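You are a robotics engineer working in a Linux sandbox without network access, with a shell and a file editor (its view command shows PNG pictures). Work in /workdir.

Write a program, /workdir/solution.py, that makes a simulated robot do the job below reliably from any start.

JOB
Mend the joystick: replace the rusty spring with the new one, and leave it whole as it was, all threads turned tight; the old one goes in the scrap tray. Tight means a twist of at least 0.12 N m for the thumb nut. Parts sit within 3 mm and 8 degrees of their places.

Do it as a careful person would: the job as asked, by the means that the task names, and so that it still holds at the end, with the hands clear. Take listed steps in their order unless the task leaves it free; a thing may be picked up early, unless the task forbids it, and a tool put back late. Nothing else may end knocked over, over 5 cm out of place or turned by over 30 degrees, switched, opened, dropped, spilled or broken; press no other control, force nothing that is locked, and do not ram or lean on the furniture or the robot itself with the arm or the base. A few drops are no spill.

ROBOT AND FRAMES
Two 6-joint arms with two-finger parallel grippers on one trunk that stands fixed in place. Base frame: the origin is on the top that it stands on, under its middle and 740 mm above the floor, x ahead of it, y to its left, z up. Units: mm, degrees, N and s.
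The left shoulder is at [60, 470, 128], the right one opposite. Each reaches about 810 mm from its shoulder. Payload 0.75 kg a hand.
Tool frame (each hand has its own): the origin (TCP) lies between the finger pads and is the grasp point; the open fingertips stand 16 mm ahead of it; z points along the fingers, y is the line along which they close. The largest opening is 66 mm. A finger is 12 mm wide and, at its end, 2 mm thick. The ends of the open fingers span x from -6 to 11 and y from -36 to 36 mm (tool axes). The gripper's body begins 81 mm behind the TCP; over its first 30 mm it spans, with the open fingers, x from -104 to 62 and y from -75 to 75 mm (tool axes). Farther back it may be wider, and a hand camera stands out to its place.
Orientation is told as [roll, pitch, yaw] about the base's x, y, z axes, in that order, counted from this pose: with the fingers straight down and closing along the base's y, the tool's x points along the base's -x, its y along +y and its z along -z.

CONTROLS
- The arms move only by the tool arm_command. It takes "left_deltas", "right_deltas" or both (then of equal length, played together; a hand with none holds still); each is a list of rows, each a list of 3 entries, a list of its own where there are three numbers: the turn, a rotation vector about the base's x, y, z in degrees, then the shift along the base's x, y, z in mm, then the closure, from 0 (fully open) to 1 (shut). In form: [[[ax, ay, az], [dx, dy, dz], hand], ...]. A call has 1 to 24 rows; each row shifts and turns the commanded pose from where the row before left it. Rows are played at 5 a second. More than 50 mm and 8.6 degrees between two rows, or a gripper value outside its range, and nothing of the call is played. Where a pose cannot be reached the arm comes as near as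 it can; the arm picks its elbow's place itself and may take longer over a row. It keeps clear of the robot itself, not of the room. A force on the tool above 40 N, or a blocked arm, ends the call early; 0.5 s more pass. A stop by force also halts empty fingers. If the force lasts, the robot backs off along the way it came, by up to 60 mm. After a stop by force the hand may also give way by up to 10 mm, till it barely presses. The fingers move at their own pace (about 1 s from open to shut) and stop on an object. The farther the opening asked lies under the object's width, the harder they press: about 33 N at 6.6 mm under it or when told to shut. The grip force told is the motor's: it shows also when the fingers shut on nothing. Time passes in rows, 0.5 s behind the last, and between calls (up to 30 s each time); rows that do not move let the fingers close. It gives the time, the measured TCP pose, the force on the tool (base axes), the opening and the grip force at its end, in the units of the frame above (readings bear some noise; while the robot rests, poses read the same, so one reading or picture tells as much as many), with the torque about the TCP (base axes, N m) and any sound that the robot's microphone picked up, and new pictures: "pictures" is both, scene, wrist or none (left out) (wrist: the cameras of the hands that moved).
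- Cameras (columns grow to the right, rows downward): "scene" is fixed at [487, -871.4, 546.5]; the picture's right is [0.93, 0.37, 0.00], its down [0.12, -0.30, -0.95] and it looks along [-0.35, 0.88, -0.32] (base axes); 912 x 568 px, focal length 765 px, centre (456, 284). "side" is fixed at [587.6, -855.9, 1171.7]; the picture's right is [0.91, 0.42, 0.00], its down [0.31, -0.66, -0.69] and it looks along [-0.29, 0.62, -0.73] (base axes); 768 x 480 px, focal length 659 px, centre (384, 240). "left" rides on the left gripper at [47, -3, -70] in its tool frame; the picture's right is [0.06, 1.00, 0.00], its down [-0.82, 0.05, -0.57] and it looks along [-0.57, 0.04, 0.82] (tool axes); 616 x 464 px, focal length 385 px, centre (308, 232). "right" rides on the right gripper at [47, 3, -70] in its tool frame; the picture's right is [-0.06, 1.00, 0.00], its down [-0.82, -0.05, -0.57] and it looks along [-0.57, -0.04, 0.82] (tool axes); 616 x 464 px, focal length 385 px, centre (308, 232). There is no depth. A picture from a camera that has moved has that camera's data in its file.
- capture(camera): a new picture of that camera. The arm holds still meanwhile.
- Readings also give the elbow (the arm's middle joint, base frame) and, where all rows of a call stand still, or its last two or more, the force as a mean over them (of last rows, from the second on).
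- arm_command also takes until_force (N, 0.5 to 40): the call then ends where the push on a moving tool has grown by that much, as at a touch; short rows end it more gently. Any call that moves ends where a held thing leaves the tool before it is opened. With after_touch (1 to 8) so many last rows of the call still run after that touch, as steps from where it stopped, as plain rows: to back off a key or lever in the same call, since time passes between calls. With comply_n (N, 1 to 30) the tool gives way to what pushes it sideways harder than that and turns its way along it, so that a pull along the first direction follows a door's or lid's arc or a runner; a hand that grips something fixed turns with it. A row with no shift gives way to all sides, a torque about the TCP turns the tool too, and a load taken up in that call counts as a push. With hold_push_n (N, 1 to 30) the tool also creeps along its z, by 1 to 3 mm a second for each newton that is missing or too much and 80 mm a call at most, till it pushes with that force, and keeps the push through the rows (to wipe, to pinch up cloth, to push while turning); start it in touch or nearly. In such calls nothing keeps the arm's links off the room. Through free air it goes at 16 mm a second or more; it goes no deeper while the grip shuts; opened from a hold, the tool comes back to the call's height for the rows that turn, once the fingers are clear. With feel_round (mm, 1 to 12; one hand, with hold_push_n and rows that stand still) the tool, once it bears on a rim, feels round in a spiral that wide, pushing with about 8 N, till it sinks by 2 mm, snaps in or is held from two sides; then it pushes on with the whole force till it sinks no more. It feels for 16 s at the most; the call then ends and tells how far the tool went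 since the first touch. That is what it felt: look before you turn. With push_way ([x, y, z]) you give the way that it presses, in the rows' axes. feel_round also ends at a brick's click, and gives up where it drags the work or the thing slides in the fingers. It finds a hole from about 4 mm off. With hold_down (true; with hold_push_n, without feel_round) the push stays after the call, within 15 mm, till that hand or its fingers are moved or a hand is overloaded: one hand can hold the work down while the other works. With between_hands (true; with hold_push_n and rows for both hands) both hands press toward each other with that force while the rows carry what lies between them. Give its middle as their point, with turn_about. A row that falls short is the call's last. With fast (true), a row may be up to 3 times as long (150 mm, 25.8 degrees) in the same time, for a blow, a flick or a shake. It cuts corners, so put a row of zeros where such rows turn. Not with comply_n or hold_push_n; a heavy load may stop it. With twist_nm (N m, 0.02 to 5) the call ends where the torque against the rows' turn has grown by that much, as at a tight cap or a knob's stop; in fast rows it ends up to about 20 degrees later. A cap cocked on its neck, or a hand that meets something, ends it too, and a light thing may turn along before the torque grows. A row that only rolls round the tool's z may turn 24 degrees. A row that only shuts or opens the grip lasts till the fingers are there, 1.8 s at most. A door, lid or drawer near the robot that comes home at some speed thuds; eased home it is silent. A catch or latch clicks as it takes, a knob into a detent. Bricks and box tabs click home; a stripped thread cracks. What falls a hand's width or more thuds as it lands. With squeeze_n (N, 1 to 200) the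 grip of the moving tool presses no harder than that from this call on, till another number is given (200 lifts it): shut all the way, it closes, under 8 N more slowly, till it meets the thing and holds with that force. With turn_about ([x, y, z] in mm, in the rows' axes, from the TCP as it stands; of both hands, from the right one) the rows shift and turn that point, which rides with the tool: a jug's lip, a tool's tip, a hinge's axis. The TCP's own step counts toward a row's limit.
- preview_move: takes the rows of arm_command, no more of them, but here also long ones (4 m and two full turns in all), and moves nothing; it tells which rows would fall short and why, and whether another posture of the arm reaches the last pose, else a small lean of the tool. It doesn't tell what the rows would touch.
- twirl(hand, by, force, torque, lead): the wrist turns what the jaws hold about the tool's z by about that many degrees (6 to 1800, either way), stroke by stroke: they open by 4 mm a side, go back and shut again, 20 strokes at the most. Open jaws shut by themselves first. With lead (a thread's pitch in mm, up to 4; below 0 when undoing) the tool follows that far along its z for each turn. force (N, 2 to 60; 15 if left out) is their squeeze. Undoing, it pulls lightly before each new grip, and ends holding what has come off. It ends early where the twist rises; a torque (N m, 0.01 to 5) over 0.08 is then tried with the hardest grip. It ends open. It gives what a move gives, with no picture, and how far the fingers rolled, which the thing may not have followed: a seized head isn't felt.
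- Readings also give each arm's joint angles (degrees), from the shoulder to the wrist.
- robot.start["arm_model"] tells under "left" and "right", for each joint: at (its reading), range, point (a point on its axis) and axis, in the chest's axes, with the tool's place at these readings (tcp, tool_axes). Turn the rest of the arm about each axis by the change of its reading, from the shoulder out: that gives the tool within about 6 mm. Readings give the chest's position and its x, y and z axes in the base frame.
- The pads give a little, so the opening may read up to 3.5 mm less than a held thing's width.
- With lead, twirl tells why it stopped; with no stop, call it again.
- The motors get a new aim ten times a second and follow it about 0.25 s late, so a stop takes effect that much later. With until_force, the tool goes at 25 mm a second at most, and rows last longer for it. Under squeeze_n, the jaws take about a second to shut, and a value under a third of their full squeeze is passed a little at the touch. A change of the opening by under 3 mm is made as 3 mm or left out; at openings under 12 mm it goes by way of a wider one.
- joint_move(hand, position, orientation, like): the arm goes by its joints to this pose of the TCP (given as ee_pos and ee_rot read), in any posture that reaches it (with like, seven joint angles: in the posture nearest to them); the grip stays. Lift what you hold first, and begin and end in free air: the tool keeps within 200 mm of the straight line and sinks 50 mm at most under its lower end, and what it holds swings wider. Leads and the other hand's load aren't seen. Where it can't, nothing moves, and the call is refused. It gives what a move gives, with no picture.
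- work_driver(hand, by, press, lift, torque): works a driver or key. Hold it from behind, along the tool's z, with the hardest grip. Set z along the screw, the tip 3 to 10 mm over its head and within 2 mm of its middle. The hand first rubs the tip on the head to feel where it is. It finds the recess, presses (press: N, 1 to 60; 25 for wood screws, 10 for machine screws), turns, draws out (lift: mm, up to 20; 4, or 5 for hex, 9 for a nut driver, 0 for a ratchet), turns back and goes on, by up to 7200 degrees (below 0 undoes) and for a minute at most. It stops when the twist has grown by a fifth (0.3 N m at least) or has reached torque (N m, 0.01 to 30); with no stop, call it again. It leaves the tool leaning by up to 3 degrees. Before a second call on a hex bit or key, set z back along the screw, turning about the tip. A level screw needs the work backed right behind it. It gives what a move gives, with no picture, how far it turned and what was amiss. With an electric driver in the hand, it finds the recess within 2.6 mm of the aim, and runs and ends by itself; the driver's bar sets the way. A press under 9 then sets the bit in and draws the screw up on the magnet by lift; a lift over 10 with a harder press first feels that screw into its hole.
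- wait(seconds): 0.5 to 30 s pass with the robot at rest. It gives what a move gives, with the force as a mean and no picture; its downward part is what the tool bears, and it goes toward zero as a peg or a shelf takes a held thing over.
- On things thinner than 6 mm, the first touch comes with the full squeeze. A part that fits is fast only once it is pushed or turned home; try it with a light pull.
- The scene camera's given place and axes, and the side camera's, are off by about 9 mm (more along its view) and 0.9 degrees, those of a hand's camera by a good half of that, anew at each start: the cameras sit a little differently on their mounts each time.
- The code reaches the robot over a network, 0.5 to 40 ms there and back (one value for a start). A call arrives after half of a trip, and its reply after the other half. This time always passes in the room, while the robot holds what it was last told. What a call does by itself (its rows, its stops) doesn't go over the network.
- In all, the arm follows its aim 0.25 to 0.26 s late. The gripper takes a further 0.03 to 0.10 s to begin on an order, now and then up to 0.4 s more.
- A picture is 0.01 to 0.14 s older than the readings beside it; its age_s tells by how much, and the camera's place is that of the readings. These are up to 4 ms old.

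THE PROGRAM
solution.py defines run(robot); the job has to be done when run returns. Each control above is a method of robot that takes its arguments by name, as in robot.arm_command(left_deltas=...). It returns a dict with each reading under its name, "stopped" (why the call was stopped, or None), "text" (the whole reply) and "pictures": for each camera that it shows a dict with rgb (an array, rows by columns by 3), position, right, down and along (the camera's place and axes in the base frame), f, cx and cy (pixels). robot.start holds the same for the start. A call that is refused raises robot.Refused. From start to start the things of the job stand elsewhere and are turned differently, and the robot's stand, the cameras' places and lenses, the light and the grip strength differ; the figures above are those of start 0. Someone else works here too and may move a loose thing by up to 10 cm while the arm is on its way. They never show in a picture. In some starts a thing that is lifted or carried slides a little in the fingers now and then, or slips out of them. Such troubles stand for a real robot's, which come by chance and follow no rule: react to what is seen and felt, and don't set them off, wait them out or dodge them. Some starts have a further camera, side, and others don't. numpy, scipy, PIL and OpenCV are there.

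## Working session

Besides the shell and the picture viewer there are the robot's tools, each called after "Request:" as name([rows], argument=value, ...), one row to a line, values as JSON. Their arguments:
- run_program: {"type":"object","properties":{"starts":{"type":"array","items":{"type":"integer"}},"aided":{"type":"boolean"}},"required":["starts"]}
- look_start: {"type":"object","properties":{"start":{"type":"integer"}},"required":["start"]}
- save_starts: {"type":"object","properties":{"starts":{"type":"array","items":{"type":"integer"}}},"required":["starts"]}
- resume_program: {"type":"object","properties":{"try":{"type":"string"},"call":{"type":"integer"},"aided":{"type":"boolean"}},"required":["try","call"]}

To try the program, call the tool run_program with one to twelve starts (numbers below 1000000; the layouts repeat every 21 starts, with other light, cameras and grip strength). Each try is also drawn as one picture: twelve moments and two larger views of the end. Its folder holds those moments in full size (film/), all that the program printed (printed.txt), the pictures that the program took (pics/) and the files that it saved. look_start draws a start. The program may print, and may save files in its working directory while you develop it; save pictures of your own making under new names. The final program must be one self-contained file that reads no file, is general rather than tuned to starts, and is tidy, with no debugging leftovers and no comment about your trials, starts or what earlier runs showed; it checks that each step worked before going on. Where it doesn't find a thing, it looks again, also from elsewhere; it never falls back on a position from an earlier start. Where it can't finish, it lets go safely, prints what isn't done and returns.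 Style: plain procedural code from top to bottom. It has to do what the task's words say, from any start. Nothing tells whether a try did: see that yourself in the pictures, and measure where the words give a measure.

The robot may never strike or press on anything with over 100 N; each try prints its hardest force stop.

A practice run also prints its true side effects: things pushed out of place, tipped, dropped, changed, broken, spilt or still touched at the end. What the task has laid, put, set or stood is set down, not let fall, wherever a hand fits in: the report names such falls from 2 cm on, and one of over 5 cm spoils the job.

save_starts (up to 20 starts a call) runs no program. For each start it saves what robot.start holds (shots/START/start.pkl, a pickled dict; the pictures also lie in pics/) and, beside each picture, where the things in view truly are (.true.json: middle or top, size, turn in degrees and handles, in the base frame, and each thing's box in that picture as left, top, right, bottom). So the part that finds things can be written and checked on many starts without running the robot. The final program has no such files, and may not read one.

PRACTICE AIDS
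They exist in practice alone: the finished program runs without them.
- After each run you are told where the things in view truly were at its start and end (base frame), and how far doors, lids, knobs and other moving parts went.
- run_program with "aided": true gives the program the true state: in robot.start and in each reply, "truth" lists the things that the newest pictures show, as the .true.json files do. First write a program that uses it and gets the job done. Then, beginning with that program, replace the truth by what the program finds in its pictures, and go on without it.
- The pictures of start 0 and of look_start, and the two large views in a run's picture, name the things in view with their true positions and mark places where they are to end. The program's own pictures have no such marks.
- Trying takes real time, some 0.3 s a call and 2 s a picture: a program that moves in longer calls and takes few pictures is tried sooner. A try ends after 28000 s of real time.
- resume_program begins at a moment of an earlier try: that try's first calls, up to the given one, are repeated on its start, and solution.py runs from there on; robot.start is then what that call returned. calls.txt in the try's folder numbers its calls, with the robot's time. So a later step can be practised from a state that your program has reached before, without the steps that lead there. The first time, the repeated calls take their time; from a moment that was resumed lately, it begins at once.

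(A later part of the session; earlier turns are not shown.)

```bash
cd /workdir; ls -R runs/003_start1 | head -60; head -c 7500 runs/003_start1/printed.txt; head -5 runs/003_start1/calls.txt
```

```text
runs/003_start1:
calls.txt
film
film.png
log.pkl
pics
printed.txt
solution.py

runs/003_start1/film:
00_0s.png
01_3s.png
02_14s.png
03_19s.png
04_24s.png
05_35s.png
06_40s.png
07_51s.png
08_56s.png
09_58s.png
10_66s.png
11_66s.png

runs/003_start1/pics:
000_left.json
000_left.png
000_right.json
000_right.png
000_scene.json
000_scene.png
000_side.json
000_side.png
001_left.json
001_left.png
001_scene.json
001_scene.png
003_left.json
003_left.png
066_left.json
066_left.png
067_left.json
067_left.png
069_left.json
069_left.png
070_left.json
070_left.png
071_left.json
071_left.png
071_scene.json
071_scene.png
072_left.json
072_left.png
072_scene.json
072_scene.png
076_left.json
076_left.png
076_scene.json
076_scene.png
/workdir/runs/003_start1 ['Refused', 'start']
t 3.0 real 2.07 cmd [150 100 330] err [ 0.6  2.3 -4.2] [0.8 0.7 0.6] F [-1.8, 9.6, -8.4] [-0.09, -0.1, 0.11] [75.9, 8.4, 0.0, 60.2, 0.5, 112.4, -13.3] None
time_s: 3.0
left_ee_pos: [150.6, 102.3, 325.8]
left_ee_rot: [-0.7, 0.8, -89.4]
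left_ft_force: [-1.8, 9.6, -8.4]
left_ft_torque: [-0.09, -0.1, 0.11]
left_gripper_width: 65.9
left_grip_force: 0.2
left_joint angles: [75.9, 8.4, 0.0, 60.2, 0.5, 112.4, -13.3]
left_elbow: [85.0, 370.0, 416.1]
right_ee_pos: [299.9, -471.0, 323.9]
right_ee_rot: [-0.1, 1.1, -0.5]
right_ft_force: [-1.5, -0.4, -1.3]
right_ft_torque: [0.06, -0.09, 0.05]
right_gripper_width: 65.9
right_grip_force: 0.1
right_joint angles: [-0.2, -19.1, 0.0, 91.1, -0.1, 109.1, 0.2]
right_elbow: [17.9, -469.9, 431.2]
left joints allow a turn about the tool's z of: [160.0, -180.0]
chest position: [0.1, 0.1, 127.8]
chest axes: [[1.0, 0.0, 0.0], [0.0, 1.0, 0.0], [0.0, 0.0, 1.0]]
t 4.4 real 0.57 cmd [150 100 330] err [ 0.7  2.  -3.9] [0.8 0.7 0.5] F [-2.5, 10.3, -8.8] [-0.05, -0.1, 0.1] [75.9, 8.5, 0.0, 60.1, 0.5, 112.4, -13.4] None
t 5.3 real 0.78 cmd [150 100 290] err [ 1.7 -2.3 -5.5] [1.1 0.8 0.5] F [3.3, -11.2, 5.5] [0.1, -0.04, 0.1] [75.9, 6.9, 0.0, 70.5, 0.5, 103.9, -13.5] None
t 6.1 real 0.37 cmd [151 100 290] err [ 0.8 -1.8 -5.9] [1.1 0.8 0.5] F [1.8, -6.5, 3.7] [0.0, -0.01, 0.1] [75.9, 6.8, 0.0, 70.7, 0.5, 103.7, -13.5] None
t 6.9 real 0.34 cmd [152 100 290] err [-0.2 -1.8 -5.9] [1.1 0.8 0.3] F [0.8, -4.1, 1.9] [-0.02, -0.01, 0.1] [75.9, 6.8, 0.0, 70.7, 0.5, 103.7, -13.7] None
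t 7.6 real 0.33 cmd [153 100 290] err [-1.2 -1.7 -5.9] [1.1 0.8 0.1] F [0.5, -1.6, -0.9] [-0.04, -0.05, 0.05] [75.9, 6.8, 0.0, 70.7, 0.5, 103.7, -13.9] None
t 8.3 real 0.32 cmd [154 100 290] err [-2.  -1.7 -5.9] [1.1 0.8 0. ] F [-0.6, -2.5, -0.4] [-0.04, -0.02, 0.09] [75.8, 6.8, 0.0, 70.8, 0.5, 103.7, -14.1] None
t 9.1 real 0.45 cmd [155 100 290] err [-2.3 -1.6 -6.1] [1.1 0.8 0. ] F [-1.5, 1.8, -2.7] [-0.06, -0.04, 0.09] [75.8, 6.8, 0.0, 70.8, 0.5, 103.8, -14.2] None
t 9.9 real 0.35 cmd [156 100 290] err [-2.6 -1.4 -6.3] [1.1 0.8 0. ] F [-1.0, 1.3, -2.5] [-0.05, -0.06, 0.07] [75.6, 6.8, 0.0, 70.8, 0.5, 103.8, -14.3] None
t 10.6 real 0.36 cmd [157 100 290] err [-1.7 -0.7 -6.1] [1.1 0.8 0. ] F [-1.8, 3.5, -4.2] [-0.11, -0.06, 0.07] [75.3, 6.8, 0.0, 70.8, 0.5, 103.8, -14.6] None
t 11.3 real 0.34 cmd [158 100 290] err [-2. -1. -6.] [ 1.1  0.8 -0.1] F [-1.4, 1.9, -1.7] [0.09, 0.03, 0.15] [75.2, 6.8, 0.0, 70.8, 0.5, 103.8, -14.8] None
t 12.1 real 0.36 cmd [157 100 290] err [-1.  -1.1 -6. ] [ 1.1  0.8 -0.1] F [-0.5, -0.9, -0.5] [0.1, 0.02, 0.05] [75.2, 6.8, 0.0, 70.8, 0.5, 103.7, -14.8] None
t 12.8 real 0.37 cmd [156 100 290] err [ 0.1 -1.3 -6. ] [ 1.   0.8 -0.1] F [1.2, -3.2, 1.6] [0.09, 0.0, 0.03] [75.2, 6.8, 0.0, 70.8, 0.5, 103.7, -14.8] None
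t 13.6 real 0.35 cmd [155 100 290] err [ 1.1 -1.3 -6. ] [ 1.   0.8 -0.1] F [0.8, -0.6, -0.5] [0.06, 0.02, -0.05] [75.2, 6.8, 0.0, 70.8, 0.5, 103.7, -14.8] None
t 14.3 real 0.48 cmd [154 100 290] err [ 1.7 -1.4 -6. ] [ 1.   0.8 -0.1] F [2.1, -3.8, 2.2] [0.06, 0.01, -0.11] [75.3, 6.8, 0.0, 70.8, 0.5, 103.7, -14.7] None
t 15.1 real 0.32 cmd [153 100 290] err [ 2.3 -1.4 -6.1] [ 1.   0.8 -0.1] F [1.7, -4.8, 2.0] [0.09, 0.0, -0.1] [75.3, 6.8, 0.0, 70.8, 0.5, 103.7, -14.6] None
t 15.8 real 0.36 cmd [152 100 290] err [ 1.7 -2.1 -6.1] [1.  0.8 0. ] F [3.1, -6.6, 4.5] [0.1, -0.01, -0.09] [75.6, 6.8, 0.0, 70.7, 0.5, 103.6, -14.4] None
t 16.6 real 0.36 cmd [151 100 290] err [ 2.2 -2.2 -6.1] [1.  0.8 0. ] F [2.9, -7.2, 3.9] [0.07, -0.02, -0.09] [75.7, 6.8, 0.0, 70.7, 0.5, 103.6, -14.3] None
t 17.4 real 0.32 cmd [150 100 290] err [ 2.6 -2.2 -6.2] [1.  0.8 0. ] F [2.3, -8.2, 4.8] [0.1, 0.01, -0.13] [75.8, 6.8, 0.0, 70.7, 0.5, 103.6, -14.2] None
t 18.1 real 0.34 cmd [149 100 290] err [ 2.1 -2.6 -6.8] [1.  0.8 0. ] F [3.0, -10.1, 4.8] [0.08, 0.0, -0.1] [76.0, 6.8, 0.0, 70.9, 0.5, 103.6, -13.9] None
t 18.9 real 0.34 cmd [148 100 290] err [ 2.3 -2.7 -6.9] [1.  0.8 0. ] F [3.2, -10.2, 4.6] [0.02, 0.02, -0.06] [76.1, 6.8, 0.0, 70.9, 0.5, 103.6, -13.8] None
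t 19.6 real 0.48 cmd [148 101 290] err [ 2.3 -3.6 -6.7] [1.  0.8 0. ] F [3.5, -10.5, 5.3] [0.04, 0.0, -0.12] [76.1, 6.8, 0.0, 70.9, 0.5, 103.6, -13.8] None
t 20.4 real 0.35 cmd [148 102 290] err [ 1.7 -2.9 -6.2] [1.  0.8 0. ] F [3.7, -11.2, 5.7] [0.1, 0.0, -0.05] [76.2, 6.5, 0.0, 71.2, 0.5, 103.5, -13.8] None
t 21.1 real 0.36 cmd [148 103 290] err [ 1.6 -3.5 -5.7] [1.  0.8 0. ] F [3.7, -10.3, 6.0] [0.02, -0.02, 0.0] [76.2, 6.3, 0.0, 71.3, 0.5, 103.5, -13.8] None
t 21.9 real 0.36 cmd [148 104 290] err [ 1.1 -3.3 -6.1] [1.  0.8 0. ] F [3.7, -9.4, 5.8] [0.09, 0.0, -0.05] [76.2, 6.0, 0.0, 71.8, 0.5, 103.4, -13.8] None
t 22.6 real 0.35 cmd [148 105 290] err [ 1.  -3.8 -5.7] [1.  0.8 0. ] F [3.0, -10.4, 5.6] [0.05, -0.02, -0.03] [76.2, 5.9, 0.0, 71.9, 0.5, 103.4, -13.8] None
t 23.4 real 0.34 cmd [148 106 290] err [ 0.8 -3.7 -6.5] [1.  0.8 0. ] F [1.8, -11.0, 5.7] [0.05, 0.0, 0.0] [76.2, 5.7, 0.0, 72.3, 0.5, 103.3, -13.8] None
t 24.1 real 0.33 cmd [148 107 290] err [ 0.5 -3.7 -5.9] [1.  0.8 0. ] F [2.3, -10.2, 5.8] [0.08, 0.0, 0.02] [76.2, 5.5, 0.0, 72.5, 0.5, 103.2, -13.7] None
t 24.9 real 0.44 cmd [148 108 290] err [ 0.5 -3.9 -6.8] [1.  0.8 0. ] F [2.6, -10.7, 5.5] [0.08, -0.01, 0.02] [76.2, 5.3, 0.0, 72.9, 0.5, 103.1, -13.7] None
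t 25.6 real 0.34 cmd [148 107 290] err [ 0.5 -2.9 -6.8] [1.  0.8 0. ] F [2.1, -10.1, 5.8] [0.12, 0.02, 0.0] [76.2, 5.3, 0.0, 72.9, 0.5, 103.1, -13.7] None
t 26.4 real 0.34 cmd [148 106 290] err [ 0.5 -1.8 -6.8] [1.  0.8 0. ] F [0.9, -2.2, -0.3] [-0.1, -0.05, -0.01] [76.2, 5.3, 0.0, 72.9, 0.5, 103.1, -13.8] None
t 27.1 real 0.36 cmd [148 105 290] err [ 0.5 -0.6 -6.8] [1.1 0.8 0. ] F [0.1, 1.2, -2.3] [-0.08, -0.06, 0.0] [76.2, 5.3, 0.0, 72.9, 0.5, 103.1, -13.8] None
t 27.9 real 0.35 cmd [148 104 290] err [ 0.4  0.6 -6.8] [1.1 0.8 0. ] F [-0.5, 4.9, -5.6] [-0.11, -0.1, 0.0] [76.2, 5.3, 0.0, 72.9, 0.5, 103.2, -13.8] None
t 28.6 real 0.35 cmd [148 103 290] err [ 0.2  1.5 -6.1] [1.  0.8 0. ] F [-1.5, 7.2, -6.8] [-0.08, -0.05, -0.02] [76.2, 5.3, 0.0, 72.7, 0.5, 103.3, -13.8] None
t 29.4 real 0.36 cmd [148 102 290] err [ 0.5  2.1 -4.2] [0.9 0.7 0. ] F [-1.6, 9.4, -6.4] [-0.02, -0.04, -0.04] [76.2, 5.4, 0.0, 72.2, 0.5, 103.5, -13.8] None
t 30.1 real 0.49 cmd [148 101 290] err [ 0.6  2.2 -3.8] [0.8 0.7 0. ] F [-1.5, 9.3, -7.6] [-0.06, -0.05, -0.04] [76.2, 5.5, 0.0, 72.0, 0.5, 103.5, -13.8] None
t 30.8 real 0.36 cmd [148 100 290] err [ 0.9  2.5 -4.4] [0.9 0.8 0. ] F [-1.8, 8.4, -6.7] [0.05, -0.04, -0.09] [76.2, 5.7, 0.0, 71.9, 0.5, 103.6, -13.8] None
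t 31.6 real 0.36 cmd [148  99 290] err [ 1.2  2.3 -3.8] [0.8 0.7 0. ] F [-0.8, 7.8, -6.7] [-0.06, 0.0, -0.08] [76.2, 5.8, 0.0, 71.6, 0.5, 103.6, -13.8] None
t 32.3 real 0.36 cmd [148  98 290] err [ 1.3  2.5 -4.1] [0.8 0.7 0. ] F [-1.4, 10.5, -7.1] [-0.02, -0.06, -0.07] [76.2, 6.0, 0.0, 71.4, 0.5, 103.6, -13.8] None
t 33.1 real 0.37 cmd [148  98 291] err [ 0.9  2.1 -3.7] [0.8 0.7 0. ] F [-1.9, 9.1, -7.2] [-0.05, -0.05, -0.07] [76.2, 6.1, 0.0, 71.0, 0.5, 103.9, -13.7] None
t 33.8 real 0.38 cmd [148  98 292] err [ 0.6  1.9 -4.2] [0.8 0.7 0. ] F [-0.9, 9.6, -6.5] [-0.05, -0.11, -0.11] [76.3, 6.2, 0.0, 70.8, 0.5, 104.0, -13.6] None
t 34.6 real 0.38 cmd [148  98 293] err [ 0.7  2.  -3.3] [0.8 0.7 0. ] F [-1.6, 9.4, -7.3] [-0.07, -0.03, -0.06] [76.3, 6.2, 0.0, 70.4, 0.5, 104.3, -13.6] None
t 35.3 real 0.50 cmd [148  98 294] err [ 0.7  2.  -3.8] [0.8 0.7 0. ] F [-2.4, 9.3, -7.5] [-0.09, -0.08, -0.07] [76.3, 6.3, 0.0,1 3.0 s arm_command
2 4.4 s arm_command
3 5.3 s arm_command
4 6.1 s arm_command
5 6.9 s arm_command
```

```bash
cd /workdir; cat > mont.py <<'EOF'
import sys, cv2, numpy as np
# usage: mont.py out ncols scale files...
out=sys.argv[1]; nc=int(sys.argv[2]); sc=float(sys.argv[3]); fs=sys.argv[4:]
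ims=[cv2.imread(f) for f in fs]
h,w=ims[0].shape[:2]; w=int(w*sc); h=int(h*sc)
o=[]
for f,i in zip(fs,ims):
    i=cv2.resize(i,(w,h),interpolation=cv2.INTER_AREA if sc<1 else cv2.INTER_CUBIC)
    cv2.putText(i,f.split('/')[-1][:-4],(3,14),0,0.45,(0,255,255),1); o.append(i)
while len(o)%nc: o.append(np.zeros_like(o[0]))
cv2.imwrite(out,np.vstack([np.hstack(o[i:i+nc]) for i in range(0,len(o),nc)]))
EOF
python3 mont.py tmp/a.png 3 1 runs/003_start1/pics/0{01,03,66,67,69,70,71,72,76}_left.png
```

```text
(no output)
```

View /workdir/tmp/a.png

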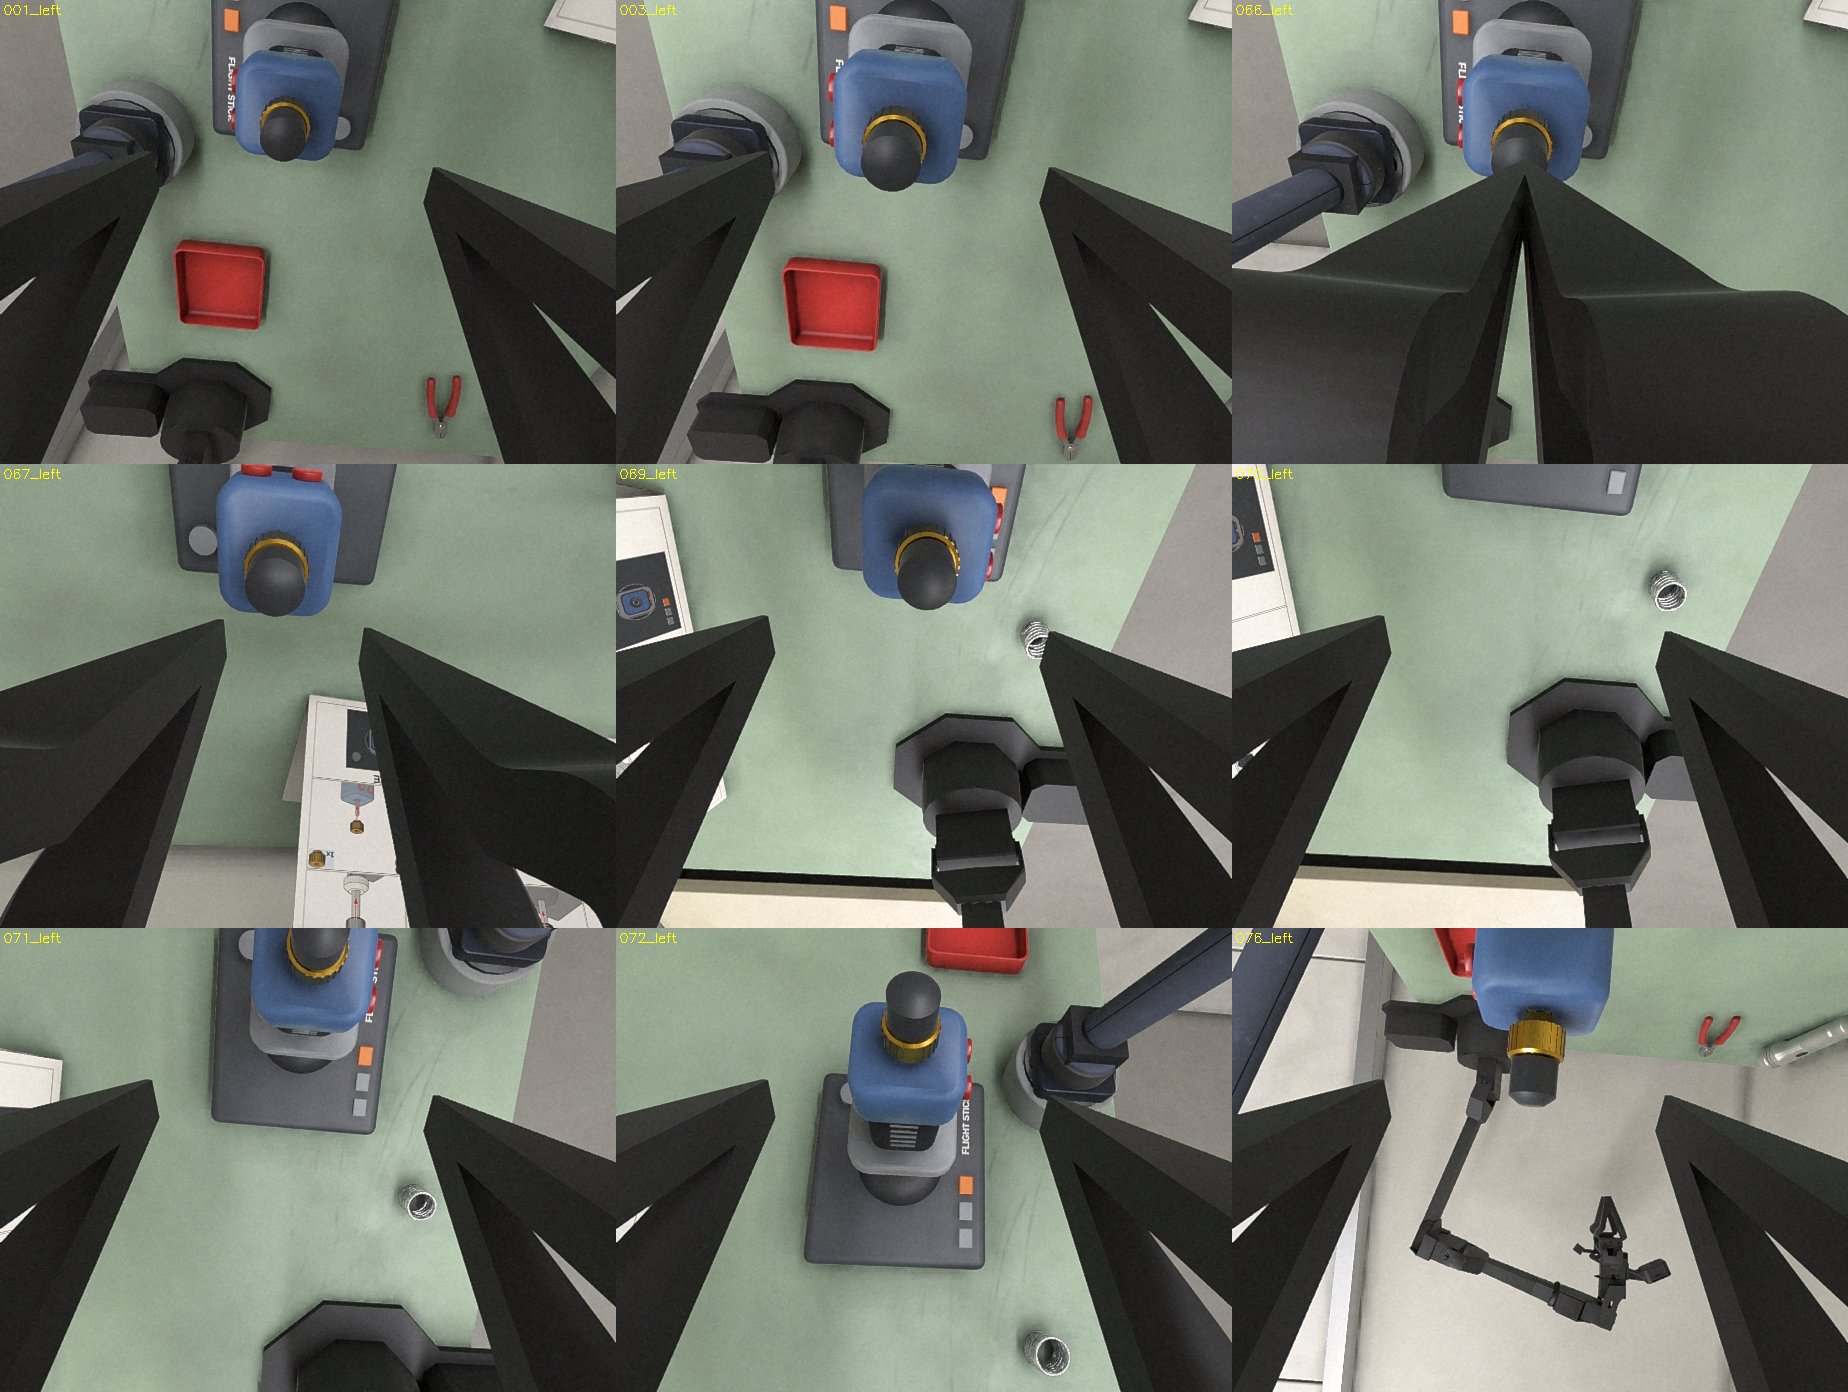

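View /workdir/runs/003_start1/film.png

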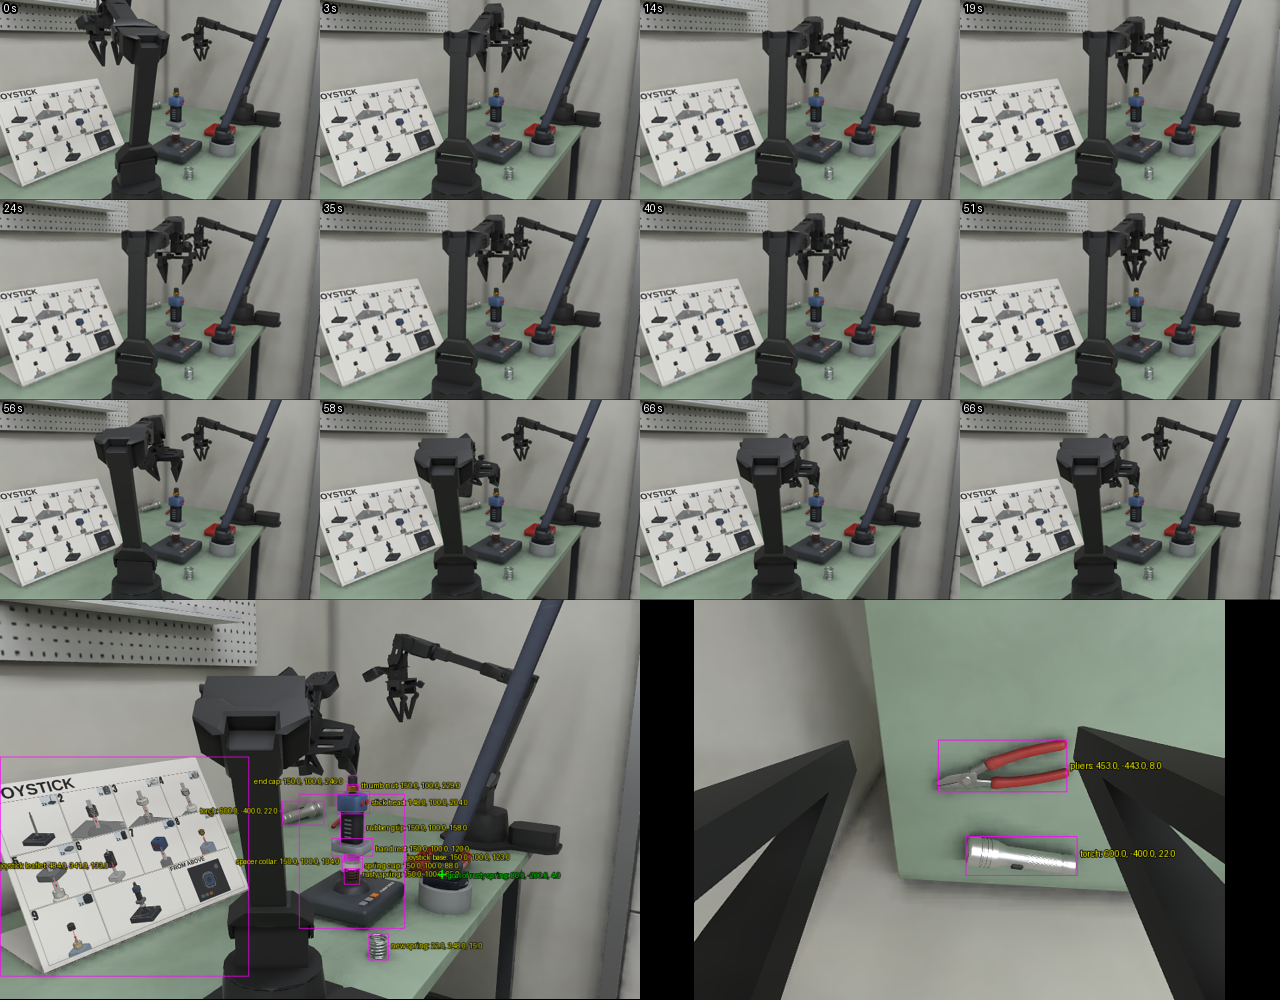

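```bash
cd /workdir; cat > dev.py <<'EOF'
import numpy as np, pickle, os, time
from scipy.spatial.transform import Rotation as Rot
R0=np.diag([-1.,1,-1])
def pose(r,h):
    return np.array(r[h+'_ee_pos']), Rot.from_euler('xyz',r[h+'_ee_rot'],degrees=True).as_matrix()@R0
def ori(yaw,pitch=0,roll=0):
    return Rot.from_euler('z',yaw,degrees=True).as_matrix()@Rot.from_euler('y',-pitch,degrees=True).as_matrix()@R0@Rot.from_euler('z',roll,degrees=True).as_matrix()
class Arm:
    def __init__(s,robot,h,log):
        s.robot=robot;s.h=h;s.log=log;s.r=robot.start
        s.p,s.R=pose(robot.start,h); s.g=0 if robot.start[h+'_gripper_width']>60 else 1
    def rows(s,p,R,step=30,extra=0):
        dp=np.array(p)-s.p; rv=Rot.from_matrix(R@s.R.T).as_rotvec(degrees=True)
        n=max(1,int(np.ceil(max(np.linalg.norm(dp)/step,np.linalg.norm(rv)/8.2))))
        return [[(rv/n).tolist(),(dp/n).tolist(),s.g]]*n+[[[0,0,0],[0,0,0],s.g]]*extra
    def go(s,p=None,R=None,g=None,step=30,pics='none',extra=0,tag='',**kw):
        p=s.p if p is None else np.array(p,float); R=s.R if R is None else R
        if g is not None: s.g=g
        rows=s.rows(p,R,step,extra)
        while rows:
            r=s.robot.arm_command(**{s.h+'_deltas':rows[:24]},pictures=pics if len(rows)<=24 else 'none',**kw); rows=rows[24:]
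        s.p=p;s.R=R
        return s.rep(r,tag)
    def rep(s,r,tag=''):
        h=s.h
        q,Q=pose(r,h); s.r=r
        print(len(s.log),tag,'cmd',np.round(s.p,1),'err',(q-s.p).round(1),Rot.from_matrix(Q@s.R.T).as_rotvec(degrees=True).round(1),'F',r[h+'_ft_force'],'w',r[h+'_gripper_width'],r[h+'_joint angles'],r['stopped'])
        r['cmd']=(s.p.copy(),s.R.copy()); r['tag']=tag; r['hand']=h
        s.log.append(r)
        return r
EOF
cat > body.py <<'EOF'
def run(robot):
    log=[]
    L=Arm(robot,'left',log)
    J=np.array([150,100,0.])
    try:
        L.go([150,130,330],ori(-90),pics='wrist')
        L.go([150,100,330],ori(0),pics='wrist')
        L.go([150,100,330],ori(90),pics='wrist')
        for k,(d,z,t) in enumerate([(60,300,55),(60,240,60),(60,180,60),(80,120,60),(80,200,80),(140,200,80),(140,140,60),(100,280,60)]):
            L.go(J+[0,d,z],ori(90,-t),pics='wrist')
        L.go(J+[0,100,330],ori(90,-30))
        L.go(J+[30,0,330],ori(0,0),pics='wrist')
        for k,(d,z,t) in enumerate([(40,300,45),(60,240,55),(60,180,55),(60,130,55),(60,300,55)]):
            L.go(J+[d,0,z],ori(0,-t),pics='both')
        L.go(J+[0,0,340],ori(0,0),pics='wrist')
        L.go(J+[0,0,340],ori(-90,0),pics='wrist')
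        L.go(J+[0,0,340],ori(-180,0),pics='wrist')
        for k,(d,z,t) in enumerate([(40,320,45),(60,260,55)]):
            r=robot.preview_move(left_deltas=L.rows(J+[-d,0,z],ori(-180,-t)))
            print(r['text'])
    finally:
        pickle.dump(log,open('log.pkl','wb'))
EOF
cat dev.py body.py > solution.py
```

```text
(no output)
```

Request:
run_program(starts=[1,12], aided=true)

```text
start 1: the program ran to its end; ended at 37 s after 23 calls; force stops 0; side effects: none; picture: runs/004_start1/film.png
truly, at the start (base frame, mm): new spring middle [22.0, 248.0, 15.0], turned -38.0 degrees; spring cup middle [150.0, 100.0, 88.0], turned -90.0 degrees; spacer collar middle [150.0, 100.0, 104.0], turned -90.0 degrees; hand rest middle [150.0, 100.0, 120.0], turned -90.0 degrees; rubber grip middle [150.0, 100.0, 158.0], turned -90.0 degrees; stick head middle [148.0, 100.0, 204.0], turned -90.0 degrees; thumb nut middle [150.0, 100.0, 229.0], turned -90.0 degrees; end cap middle [150.0, 100.0, 246.0], turned -90.0 degrees; rusty spring middle [150.0, 100.0, 65.0], turned -90.0 degrees; scrap top [80.0, -200.0, 4.0], turned -90.0 degrees; pliers middle [453.0, -443.0, 8.0], turned -75.0 degrees; joystick leaflet middle [484.0, 341.0, 133.0], turned -96.0 degrees; torch middle [600.0, -400.0, 22.0], turned -100.0 degrees; joystick base middle [150.0, 100.0, 123.0], turned -90.0 degrees
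truly, at the end (base frame, mm): new spring middle [22.0, 248.0, 15.0], turned -38.0 degrees; spring cup middle [150.0, 100.0, 88.0], turned -90.0 degrees; spacer collar middle [150.0, 100.0, 104.0], turned -90.0 degrees; hand rest middle [150.0, 100.0, 120.0], turned -90.0 degrees; rubber grip middle [150.0, 100.0, 158.0], turned -90.0 degrees; stick head middle [148.0, 100.0, 204.0], turned -90.0 degrees; thumb nut middle [150.0, 100.0, 229.0], turned -90.0 degrees; end cap middle [150.0, 100.0, 246.0], turned -90.0 degrees; rusty spring middle [150.0, 100.0, 65.0], turned -90.0 degrees; scrap top [80.0, -200.0, 4.0], turned -90.0 degrees; joystick base middle [150.0, 100.0, 123.0], turned -90.0 degrees; pliers middle [453.0, -443.0, 8.0], turned -75.0 degrees; torch middle [600.0, -400.0, 22.0], turned -100.0 degrees
160. 300.] err [-0.3  0.2 -1.4] [ 2.1 -0.1  0.1] F [0.9, -5.0, 5.1] w 65.9 [59.3, -35.4, 0.0, 123.2, 32.8, 48.4, 137.2] None
4  cmd [150. 160. 240.] err [-0.5  1.1  1. ] [ 1.5 -0.5  0.2] F [-0.2, -2.6, 4.4] w 65.9 [57.5, -36.3, 0.0, 137.9, 51.0, 35.6, 116.2] None
5  cmd [150. 160. 180.] err [-1.1  1.7  2.6] [ 1.1 -0.7  0. ] F [-0.4, -2.3, 3.6] w 65.9 [57.4, -32.0, 0.0, 147.4, 71.3, 28.8, 92.3] None
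6  cmd [150. 180. 120.] err [-1.5  1.7  3.2] [ 1.1 -0.7  0.2] F [-0.6, -2.3, 4.4] w 65.9 [53.5, -26.5, 0.0, 157.6, 97.7, 30.4, 59.9] None
7  cmd [150. 180. 200.] err [-1.8  1.1 -1.3] [1.7 0.2 0.1] F [3.1, -4.3, 1.8] w 65.9 [46.8, -34.0, 0.0, 158.8, 110.0, 45.3, 52.1] None
8  cmd [150. 240. 200.] err [0.6 0.4 2.9] [ 0.9 -0.1  0.7] F [4.8, -1.0, 1.4] w 65.9 [20.7, -45.0, 0.0, 163.2, 90.2, 66.2, 63.6] None
9  cmd [150. 240. 140.] err [-3.7  4.5 -2.7] [1.  0.4 0.5] F [-3.3, 4.2, -3.7] w 65.9 [32.4, -42.5, 0.0, 162.4, 73.4, 49.0, 76.0] None
10  cmd [150. 200. 280.] err [-1.   4.8 -7.3] [1.4 0.4 0.6] F [-1.4, 2.9, -5.1] w 65.9 [47.3, -45.2, 0.0, 136.1, 48.4, 50.3, 119.2] None
11  cmd [150. 200. 330.] err [-0.6  3.9 -4.7] [1.3 0.2 0.3] F [-0.9, 4.0, -6.6] w 65.9 [62.3, -29.6, 0.0, 103.7, 13.1, 80.2, 153.3] None
12  cmd [180. 100. 330.] err [ 0.   2.9 -4. ] [ 0.7 -0.1  0.4] F [-3.1, 9.7, -8.9] w 65.9 [72.0, 10.0, 0.0, 58.0, -0.2, 112.7, 72.3] None
13  cmd [190. 100. 300.] err [ 1.3  1.1 -0.3] [ 0.1 -1.   0.6] F [1.2, -1.5, 3.2] w 65.9 [53.7, 20.6, 0.0, 58.7, 41.8, 122.1, 70.5] None
14  cmd [210. 100. 240.] err [-0.2  2.6  0. ] [ 0.4 -0.9  0.5] F [0.7, -2.0, 3.9] w 65.9 [49.6, 25.2, 0.0, 68.0, 45.3, 119.2, 61.5] None
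15  cmd [210. 100. 180.] err [-1.1  3.   1.2] [ 0.2 -0.5  0.5] F [1.6, -0.7, 3.4] w 65.9 [49.6, 27.0, 0.0, 76.7, 42.2, 111.8, 53.4] None
16  cmd [210. 100. 130.] err [-0.4  2.   0.3] [ 0.1 -0.6  0.6] F [0.7, -1.9, 4.0] w 65.9 [49.6, 30.2, 0.0, 81.4, 40.4, 105.7, 47.9] None
17  cmd [210. 100. 300.] err [  0.8  -0.2 -20. ] [1.4 0.4 0.6] F [-2.3, 3.2, -4.8] w 65.9 [49.6, 26.7, 0.0, 58.7, 50.1, 125.5, 69.8] None
18  cmd [150. 100. 340.] err [ -0.9  -2.  -15.3] [ 0.6  0.2 -0.3] F [3.3, -10.9, 7.9] w 65.9 [76.5, 8.9, 0.0, 59.7, 0.1, 112.0, 76.1] None
19  cmd [150. 100. 340.] err [ -2.6   0.9 -15.3] [1.2 1.  0.3] F [-3.0, 5.6, -6.6] w 65.9 [76.3, 8.8, 0.0, 59.9, 0.8, 112.7, -13.1] None
20  cmd [150. 100. 340.] err [ -1.3   1.8 -12.5] [2.  1.1 0.4] F [-1.8, 2.4, -2.5] w 65.9 [76.1, 9.5, 0.0, 58.3, 0.6, 114.3, -103.3] None
every row is in reach
every row is in reach

start 12: the program ran to its end; ended at 37 s after 23 calls; force stops 0; side effects: none; picture: runs/004_start12/film.png
truly, at the start (base frame, mm): new spring middle [22.0, 242.0, 15.0], turned -6.0 degrees; spring cup middle [150.0, 100.0, 88.0], turned -90.0 degrees; spacer collar middle [150.0, 100.0, 104.0], turned -90.0 degrees; hand rest middle [150.0, 100.0, 120.0], turned -90.0 degrees; rubber grip middle [150.0, 100.0, 158.0], turned -90.0 degrees; stick head middle [148.0, 100.0, 204.0], turned -90.0 degrees; thumb nut middle [150.0, 100.0, 229.0], turned -90.0 degrees; end cap middle [150.0, 100.0, 246.0], turned -90.0 degrees; rusty spring middle [150.0, 100.0, 65.0], turned -90.0 degrees; pliers middle [453.0, -443.0, 8.0], turned -75.0 degrees; joystick leaflet middle [425.0, 496.0, 133.0], turned -91.0 degrees; torch middle [600.0, -400.0, 22.0], turned -100.0 degrees; joystick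 base middle [150.0, 100.0, 123.0], turned -90.0 degrees
truly, at the end (base frame, mm): new spring middle [22.0, 242.0, 15.0], turned -6.0 degrees; spring cup middle [150.0, 100.0, 88.0], turned -90.0 degrees; spacer collar middle [150.0, 100.0, 104.0], turned -90.0 degrees; hand rest middle [150.0, 100.0, 120.0], turned -90.0 degrees; rubber grip middle [150.0, 100.0, 158.0], turned -90.0 degrees; stick head middle [148.0, 100.0, 204.0], turned -90.0 degrees; thumb nut middle [150.0, 100.0, 229.0], turned -90.0 degrees; end cap middle [150.0, 100.0, 246.0], turned -90.0 degrees; rusty spring middle [150.0, 100.0, 65.0], turned -90.0 degrees; scrap top [80.0, -200.0, 4.0], turned -90.0 degrees; joystick base middle [150.0, 100.0, 123.0], turned -90.0 degrees; pliers middle [453.0, -443.0, 8.0], turned -75.0 degrees; torch middle [600.0, -400.0, 22.0], turned -100.0 degrees; scrap tray middle [80.0, -200.0, 13.0], turned -90.0 degrees
150. 160. 300.] err [-1.  -0.1 -3. ] [1.9 0.1 0.2] F [1.3, -4.1, 4.2] w 66.0 [59.5, -35.4, 0.0, 123.5, 33.1, 47.9, 137.1] None
4  cmd [150. 160. 240.] err [-3.2  2.4 -3.6] [1.6 0.3 0.1] F [1.8, -4.6, 2.7] w 66.0 [57.7, -36.5, 0.0, 138.8, 51.8, 35.5, 116.0] None
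5  cmd [150. 160. 180.] err [-2.9  4.   1.9] [ 1.1 -0.3 -0.1] F [-0.2, -0.8, 3.2] w 66.0 [57.2, -32.5, 0.0, 147.8, 71.1, 29.3, 92.7] None
6  cmd [150. 180. 120.] err [-3.7  2.1  2.3] [ 1.1 -0.4 -0. ] F [-2.3, -1.0, 4.3] w 66.0 [53.8, -26.5, 0.0, 157.8, 97.9, 30.5, 59.8] None
7  cmd [150. 180. 200.] err [-2.2 -0.5 -1.1] [1.6 0.2 0.1] F [-0.2, -3.6, 2.2] w 66.0 [47.4, -33.7, 0.0, 158.6, 110.7, 45.1, 51.6] None
8  cmd [150. 240. 200.] err [ 0.  -0.4  1.1] [ 0.9 -0.2  0.5] F [5.0, -2.6, -0.7] w 66.0 [21.3, -44.6, 0.0, 163.5, 90.8, 65.7, 62.8] None
9  cmd [150. 240. 140.] err [-3.6  2.6 -3.8] [1.1 0.2 0.7] F [-1.4, 3.6, -2.8] w 66.0 [33.6, -42.2, 0.0, 162.4, 74.0, 47.6, 76.0] None
10  cmd [150. 200. 280.] err [-1.   2.8 -5.9] [1.4 0.2 0.9] F [-0.9, 3.6, -4.6] w 66.0 [48.0, -44.9, 0.0, 135.8, 47.8, 49.6, 120.0] None
11  cmd [150. 200. 330.] err [ 0.2  1.8 -4.3] [1.1 0.2 0.3] F [-0.2, 4.7, -6.0] w 66.0 [62.3, -29.3, 0.0, 103.4, 13.2, 80.0, 153.2] None
12  cmd [180. 100. 330.] err [-0.4  2.  -3.1] [ 0.5 -0.2  0.6] F [-1.7, 9.5, -8.0] w 66.0 [72.1, 9.9, 0.0, 57.9, -0.3, 112.6, 72.6] None
13  cmd [190. 100. 300.] err [0.4 0.1 0.4] [ 0.4 -1.2  0.6] F [-0.7, -0.5, 2.8] w 66.0 [54.0, 20.8, 0.0, 58.2, 41.7, 122.4, 70.9] None
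14  cmd [210. 100. 240.] err [-0.4  0.7  1.5] [ 0.6 -1.1  0.5] F [0.8, -2.4, 1.7] w 66.0 [49.9, 25.5, 0.0, 67.2, 45.3, 119.5, 62.1] None
15  cmd [210. 100. 180.] err [-1.  -0.1  1.5] [ 0.2 -0.4  0.3] F [0.8, -1.6, 3.0] w 66.0 [49.9, 27.6, 0.0, 75.7, 42.4, 112.1, 53.8] None
16  cmd [210. 100. 130.] err [-1.9  1.3  0.6] [ 0.2 -0.4  0.3] F [0.3, -2.0, 2.1] w 66.0 [49.8, 30.4, 0.0, 81.2, 40.5, 105.9, 48.0] None
17  cmd [210. 100. 300.] err [ -2.    0.5 -17.8] [1.2 0.5 0.3] F [-1.6, 1.5, -4.9] w 66.0 [49.9, 26.3, 0.0, 59.0, 50.3, 125.6, 69.8] None
18  cmd [150. 100. 340.] err [ -0.4  -2.8 -16. ] [ 0.8  0.1 -0.2] F [3.2, -11.0, 7.0] w 66.0 [76.5, 9.1, 0.0, 59.6, 0.0, 112.1, 76.3] None
19  cmd [150. 100. 340.] err [ -2.5  -1.5 -16.2] [0.8 1.1 0.4] F [-2.7, 4.4, -5.9] w 66.0 [76.3, 8.9, 0.0, 59.9, 0.9, 112.2, -13.0] None
20  cmd [150. 100. 340.] err [ -1.1   1.3 -11.7] [1.9 1.  0.7] F [-1.9, 6.9, -6.2] w 66.0 [76.2, 9.6, 0.0, 58.0, 0.5, 114.4, -102.9] None
every row is in reach
every row is in reach
```

```bash
cd /workdir; ls runs/004_start1/pics/*_left.png | tr '\n' ' '; python3 mont.py tmp/a.png 4 0.75 $(ls runs/004_start1/pics/*_left.png | sed -n '5,12p;14,17p')
```

```text
runs/004_start1/pics/000_left.png runs/004_start1/pics/001_left.png runs/004_start1/pics/002_left.png runs/004_start1/pics/004_left.png runs/004_start1/pics/005_left.png runs/004_start1/pics/006_left.png runs/004_start1/pics/008_left.png runs/004_start1/pics/009_left.png runs/004_start1/pics/010_left.png runs/004_start1/pics/011_left.png runs/004_start1/pics/012_left.png runs/004_start1/pics/014_left.png runs/004_start1/pics/016_left.png runs/004_start1/pics/018_left.png runs/004_start1/pics/019_left.png runs/004_start1/pics/020_left.png runs/004_start1/pics/021_left.png runs/004_start1/pics/022_left.png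 runs/004_start1/pics/023_left.png runs/004_start1/pics/024_left.png runs/004_start1/pics/025_left.png 
```

View /workdir/tmp/a.png

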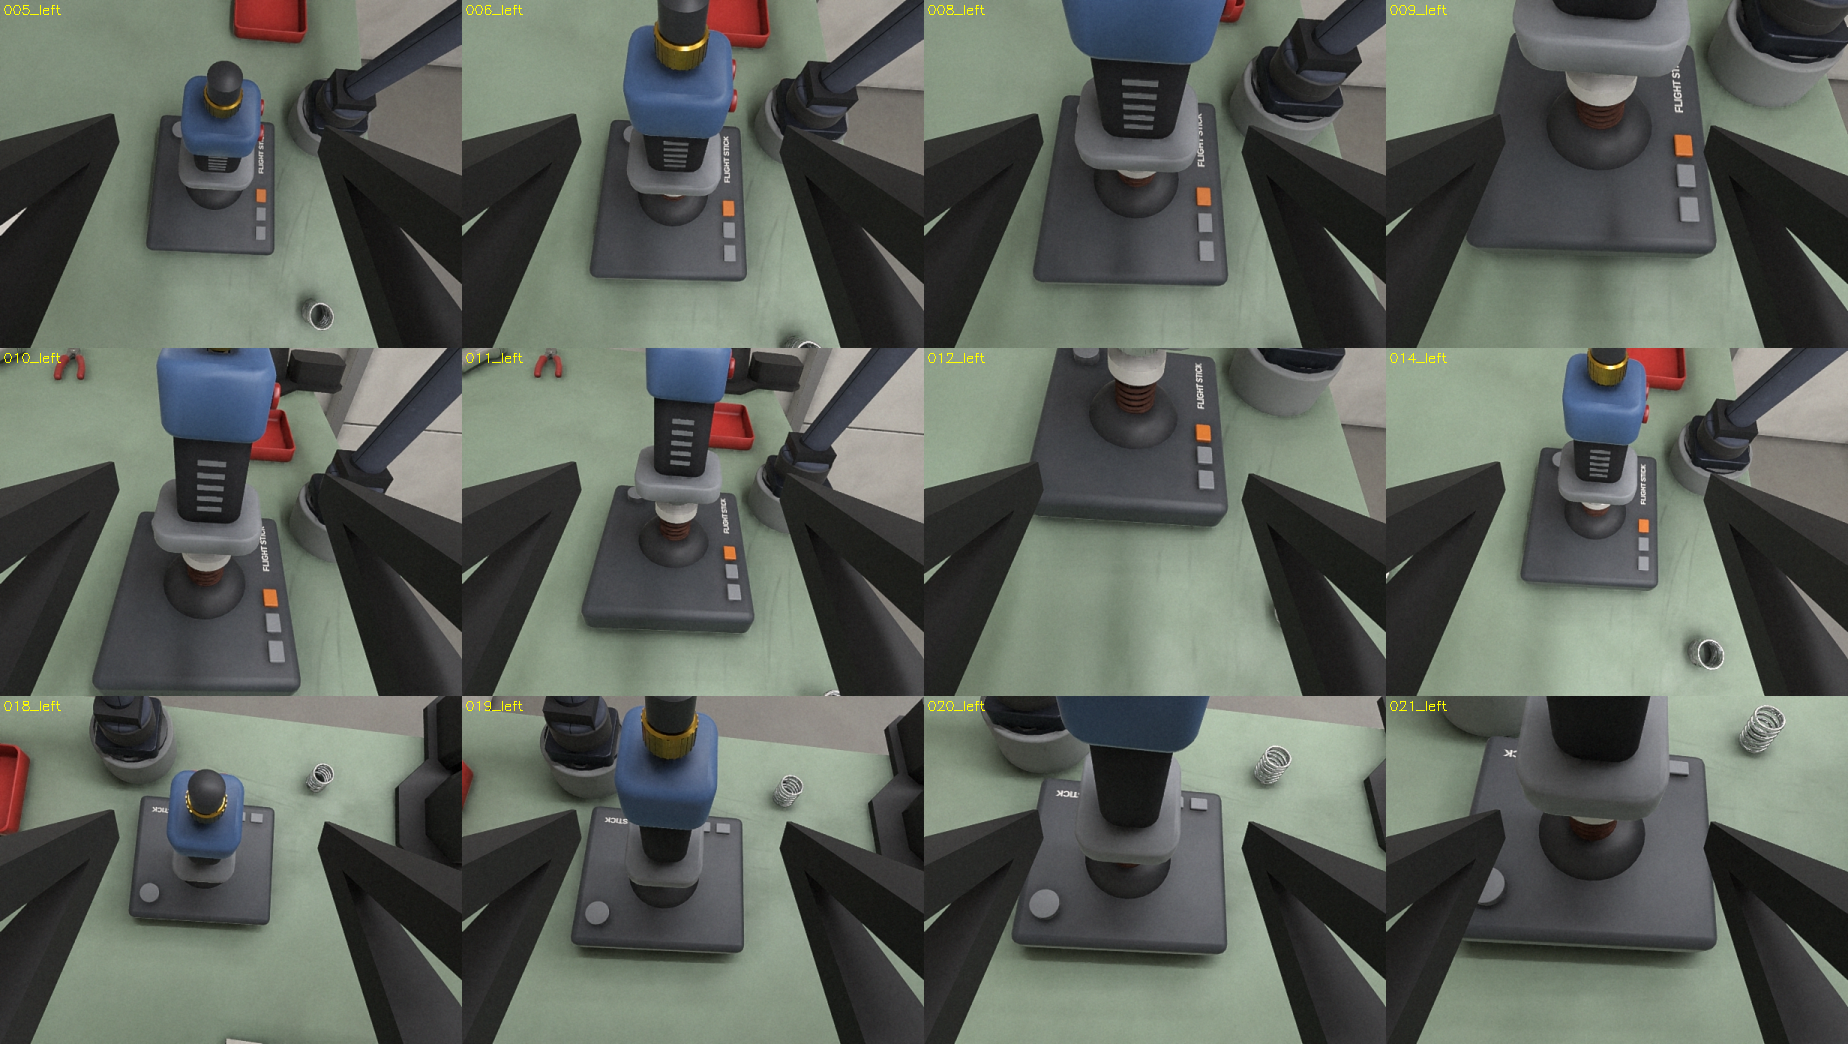

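```bash
cd /workdir; cat > vis.py <<'EOF'
import numpy as np, cv2, pickle
from scipy.spatial.transform import Rotation as Rot
from scipy.ndimage import map_coordinates, gaussian_filter1d
def rot(v): return Rot.from_rotvec(v,degrees=True).as_matrix()
def rv(R): return Rot.from_matrix(R).as_rotvec(degrees=True)
def T(p,R=np.eye(3)):
    M=np.eye(4); M[:3,:3]=R; M[:3,3]=p; return M
def ap(M,P): return P@M[:3,:3].T+M[:3,3]
inv=np.linalg.inv
def camT(pic):
    U,_,V=np.linalg.svd(np.c_[pic['right'],pic['down'],pic['along']]); return T(pic['position'],U@V)
R0=np.diag([-1.,1,-1])
def toolT(r,h='left'): return T(r[h+'_ee_pos'],Rot.from_euler('xyz',r[h+'_ee_rot'],degrees=True).as_matrix()@R0)
def proj(K,Q): return Q[:,:2]/Q[:,2:]*K[0]+K[1:3]
def slab(a,b,r,z0,z1,top=0,bot=0,c=(0,0),n=8):
    "rounded box a x b, corner radius r, edge fillets"
    out=[]
    t=np.linspace(0,np.pi/2,n+1)
    lv=[(z1-top*(1-np.sin(u)),top*(1-np.cos(u))) for u in np.linspace(0,np.pi/2,5)]+[(z0+bot*(1-np.sin(u)),bot*(1-np.cos(u))) for u in np.linspace(0,np.pi/2,5)]
    for z,d in lv:
        rr=max(r-d,0)
        for k,(sx,sy) in enumerate([(1,1),(-1,1),(-1,-1),(1,-1)]):
            out.append(np.c_[c[0]+sx*(a/2-d-rr)+rr*np.cos(t+k*np.pi/2),c[1]+sy*(b/2-d-rr)+rr*np.sin(t+k*np.pi/2),np.full(n+1,z)])
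    return np.vstack(out)
def lathe(prof,c=(0,0),n=48):
    t=np.arange(n)*2*np.pi/n
    return np.vstack([np.c_[c[0]+r*np.cos(t),c[1]+r*np.sin(t),np.full(n,z)] for r,z in prof])
def outline(K,Q,step=4):
    "Q: camera-frame points of a convex piece -> 3D samples, px, outward normals, hull polygon"
    Q=Q[Q[:,2]>8]
    if len(Q)<4: return np.zeros((0,3)),np.zeros((0,2)),np.zeros((0,2)),np.zeros((0,2))
    u=proj(K,Q); h=cv2.convexHull(u.astype(np.float32),returnPoints=False)[:,0]
    h=np.r_[h,h[0]]; d=np.diff(u[h],axis=0); l=np.hypot(*d.T)+1e-9; s=np.r_[0,np.cumsum(l)]
    at=np.arange(step/2,s[-1],step); i=np.searchsorted(s,at)-1; f=((at-s[i])/l[i])[:,None]
    px=u[h[i]]+f*d[i]; iz=(1-f)/Q[h[i],2:]+f/Q[h[i+1],2:]
    P=np.c_[(px-K[1:3])/K[0],np.ones(len(px))]/iz
    return P,px,np.c_[d[i,1],-d[i,0]]/l[i,None],u[h]
def fingermask(rgb):
    g=cv2.GaussianBlur(rgb,(0,0),1).max(2)
    return g
EOF
python3 - <<'EOF'
from vis import *
log=pickle.load(open('runs/004_start1/log.pkl','rb'))
for i in (6,8):
    im=log[i]['pictures']['left']['rgb']
    cv2.imwrite(f'tmp/c{i}.png',cv2.resize(im[:,130:480,::-1],None,fx=2.5,fy=2.5,interpolation=cv2.INTER_CUBIC))
cv2.imwrite('tmp/a.png',np.hstack([cv2.imread('tmp/c6.png'),cv2.imread('tmp/c8.png')]))
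print(inv(toolT(log[6]))@camT(log[6]['pictures']['left']))
print(inv(toolT(log[1]))@camT(log[1]['pictures']['left']))
EOF
```

```text
[[ 6.02224406e-02 -8.16861862e-01 -5.73681057e-01  4.84121543e+01]
 [ 9.98184726e-01  4.96941003e-02  3.40257097e-02 -4.04783933e+00]
 [ 7.14259408e-04 -5.74688781e-01  8.18371734e-01 -7.08729731e+01]
 [ 0.00000000e+00  0.00000000e+00  0.00000000e+00  1.00000000e+00]]
[[ 6.12115106e-02 -8.16154026e-01 -5.74583116e-01  4.82733297e+01]
 [ 9.98124786e-01  5.01954863e-02  3.50331869e-02 -4.07476780e+00]
 [ 2.49002360e-04 -5.75650084e-01  8.17696104e-01 -7.08938072e+01]
 [ 0.00000000e+00  0.00000000e+00  0.00000000e+00  1.00000000e+00]]
```

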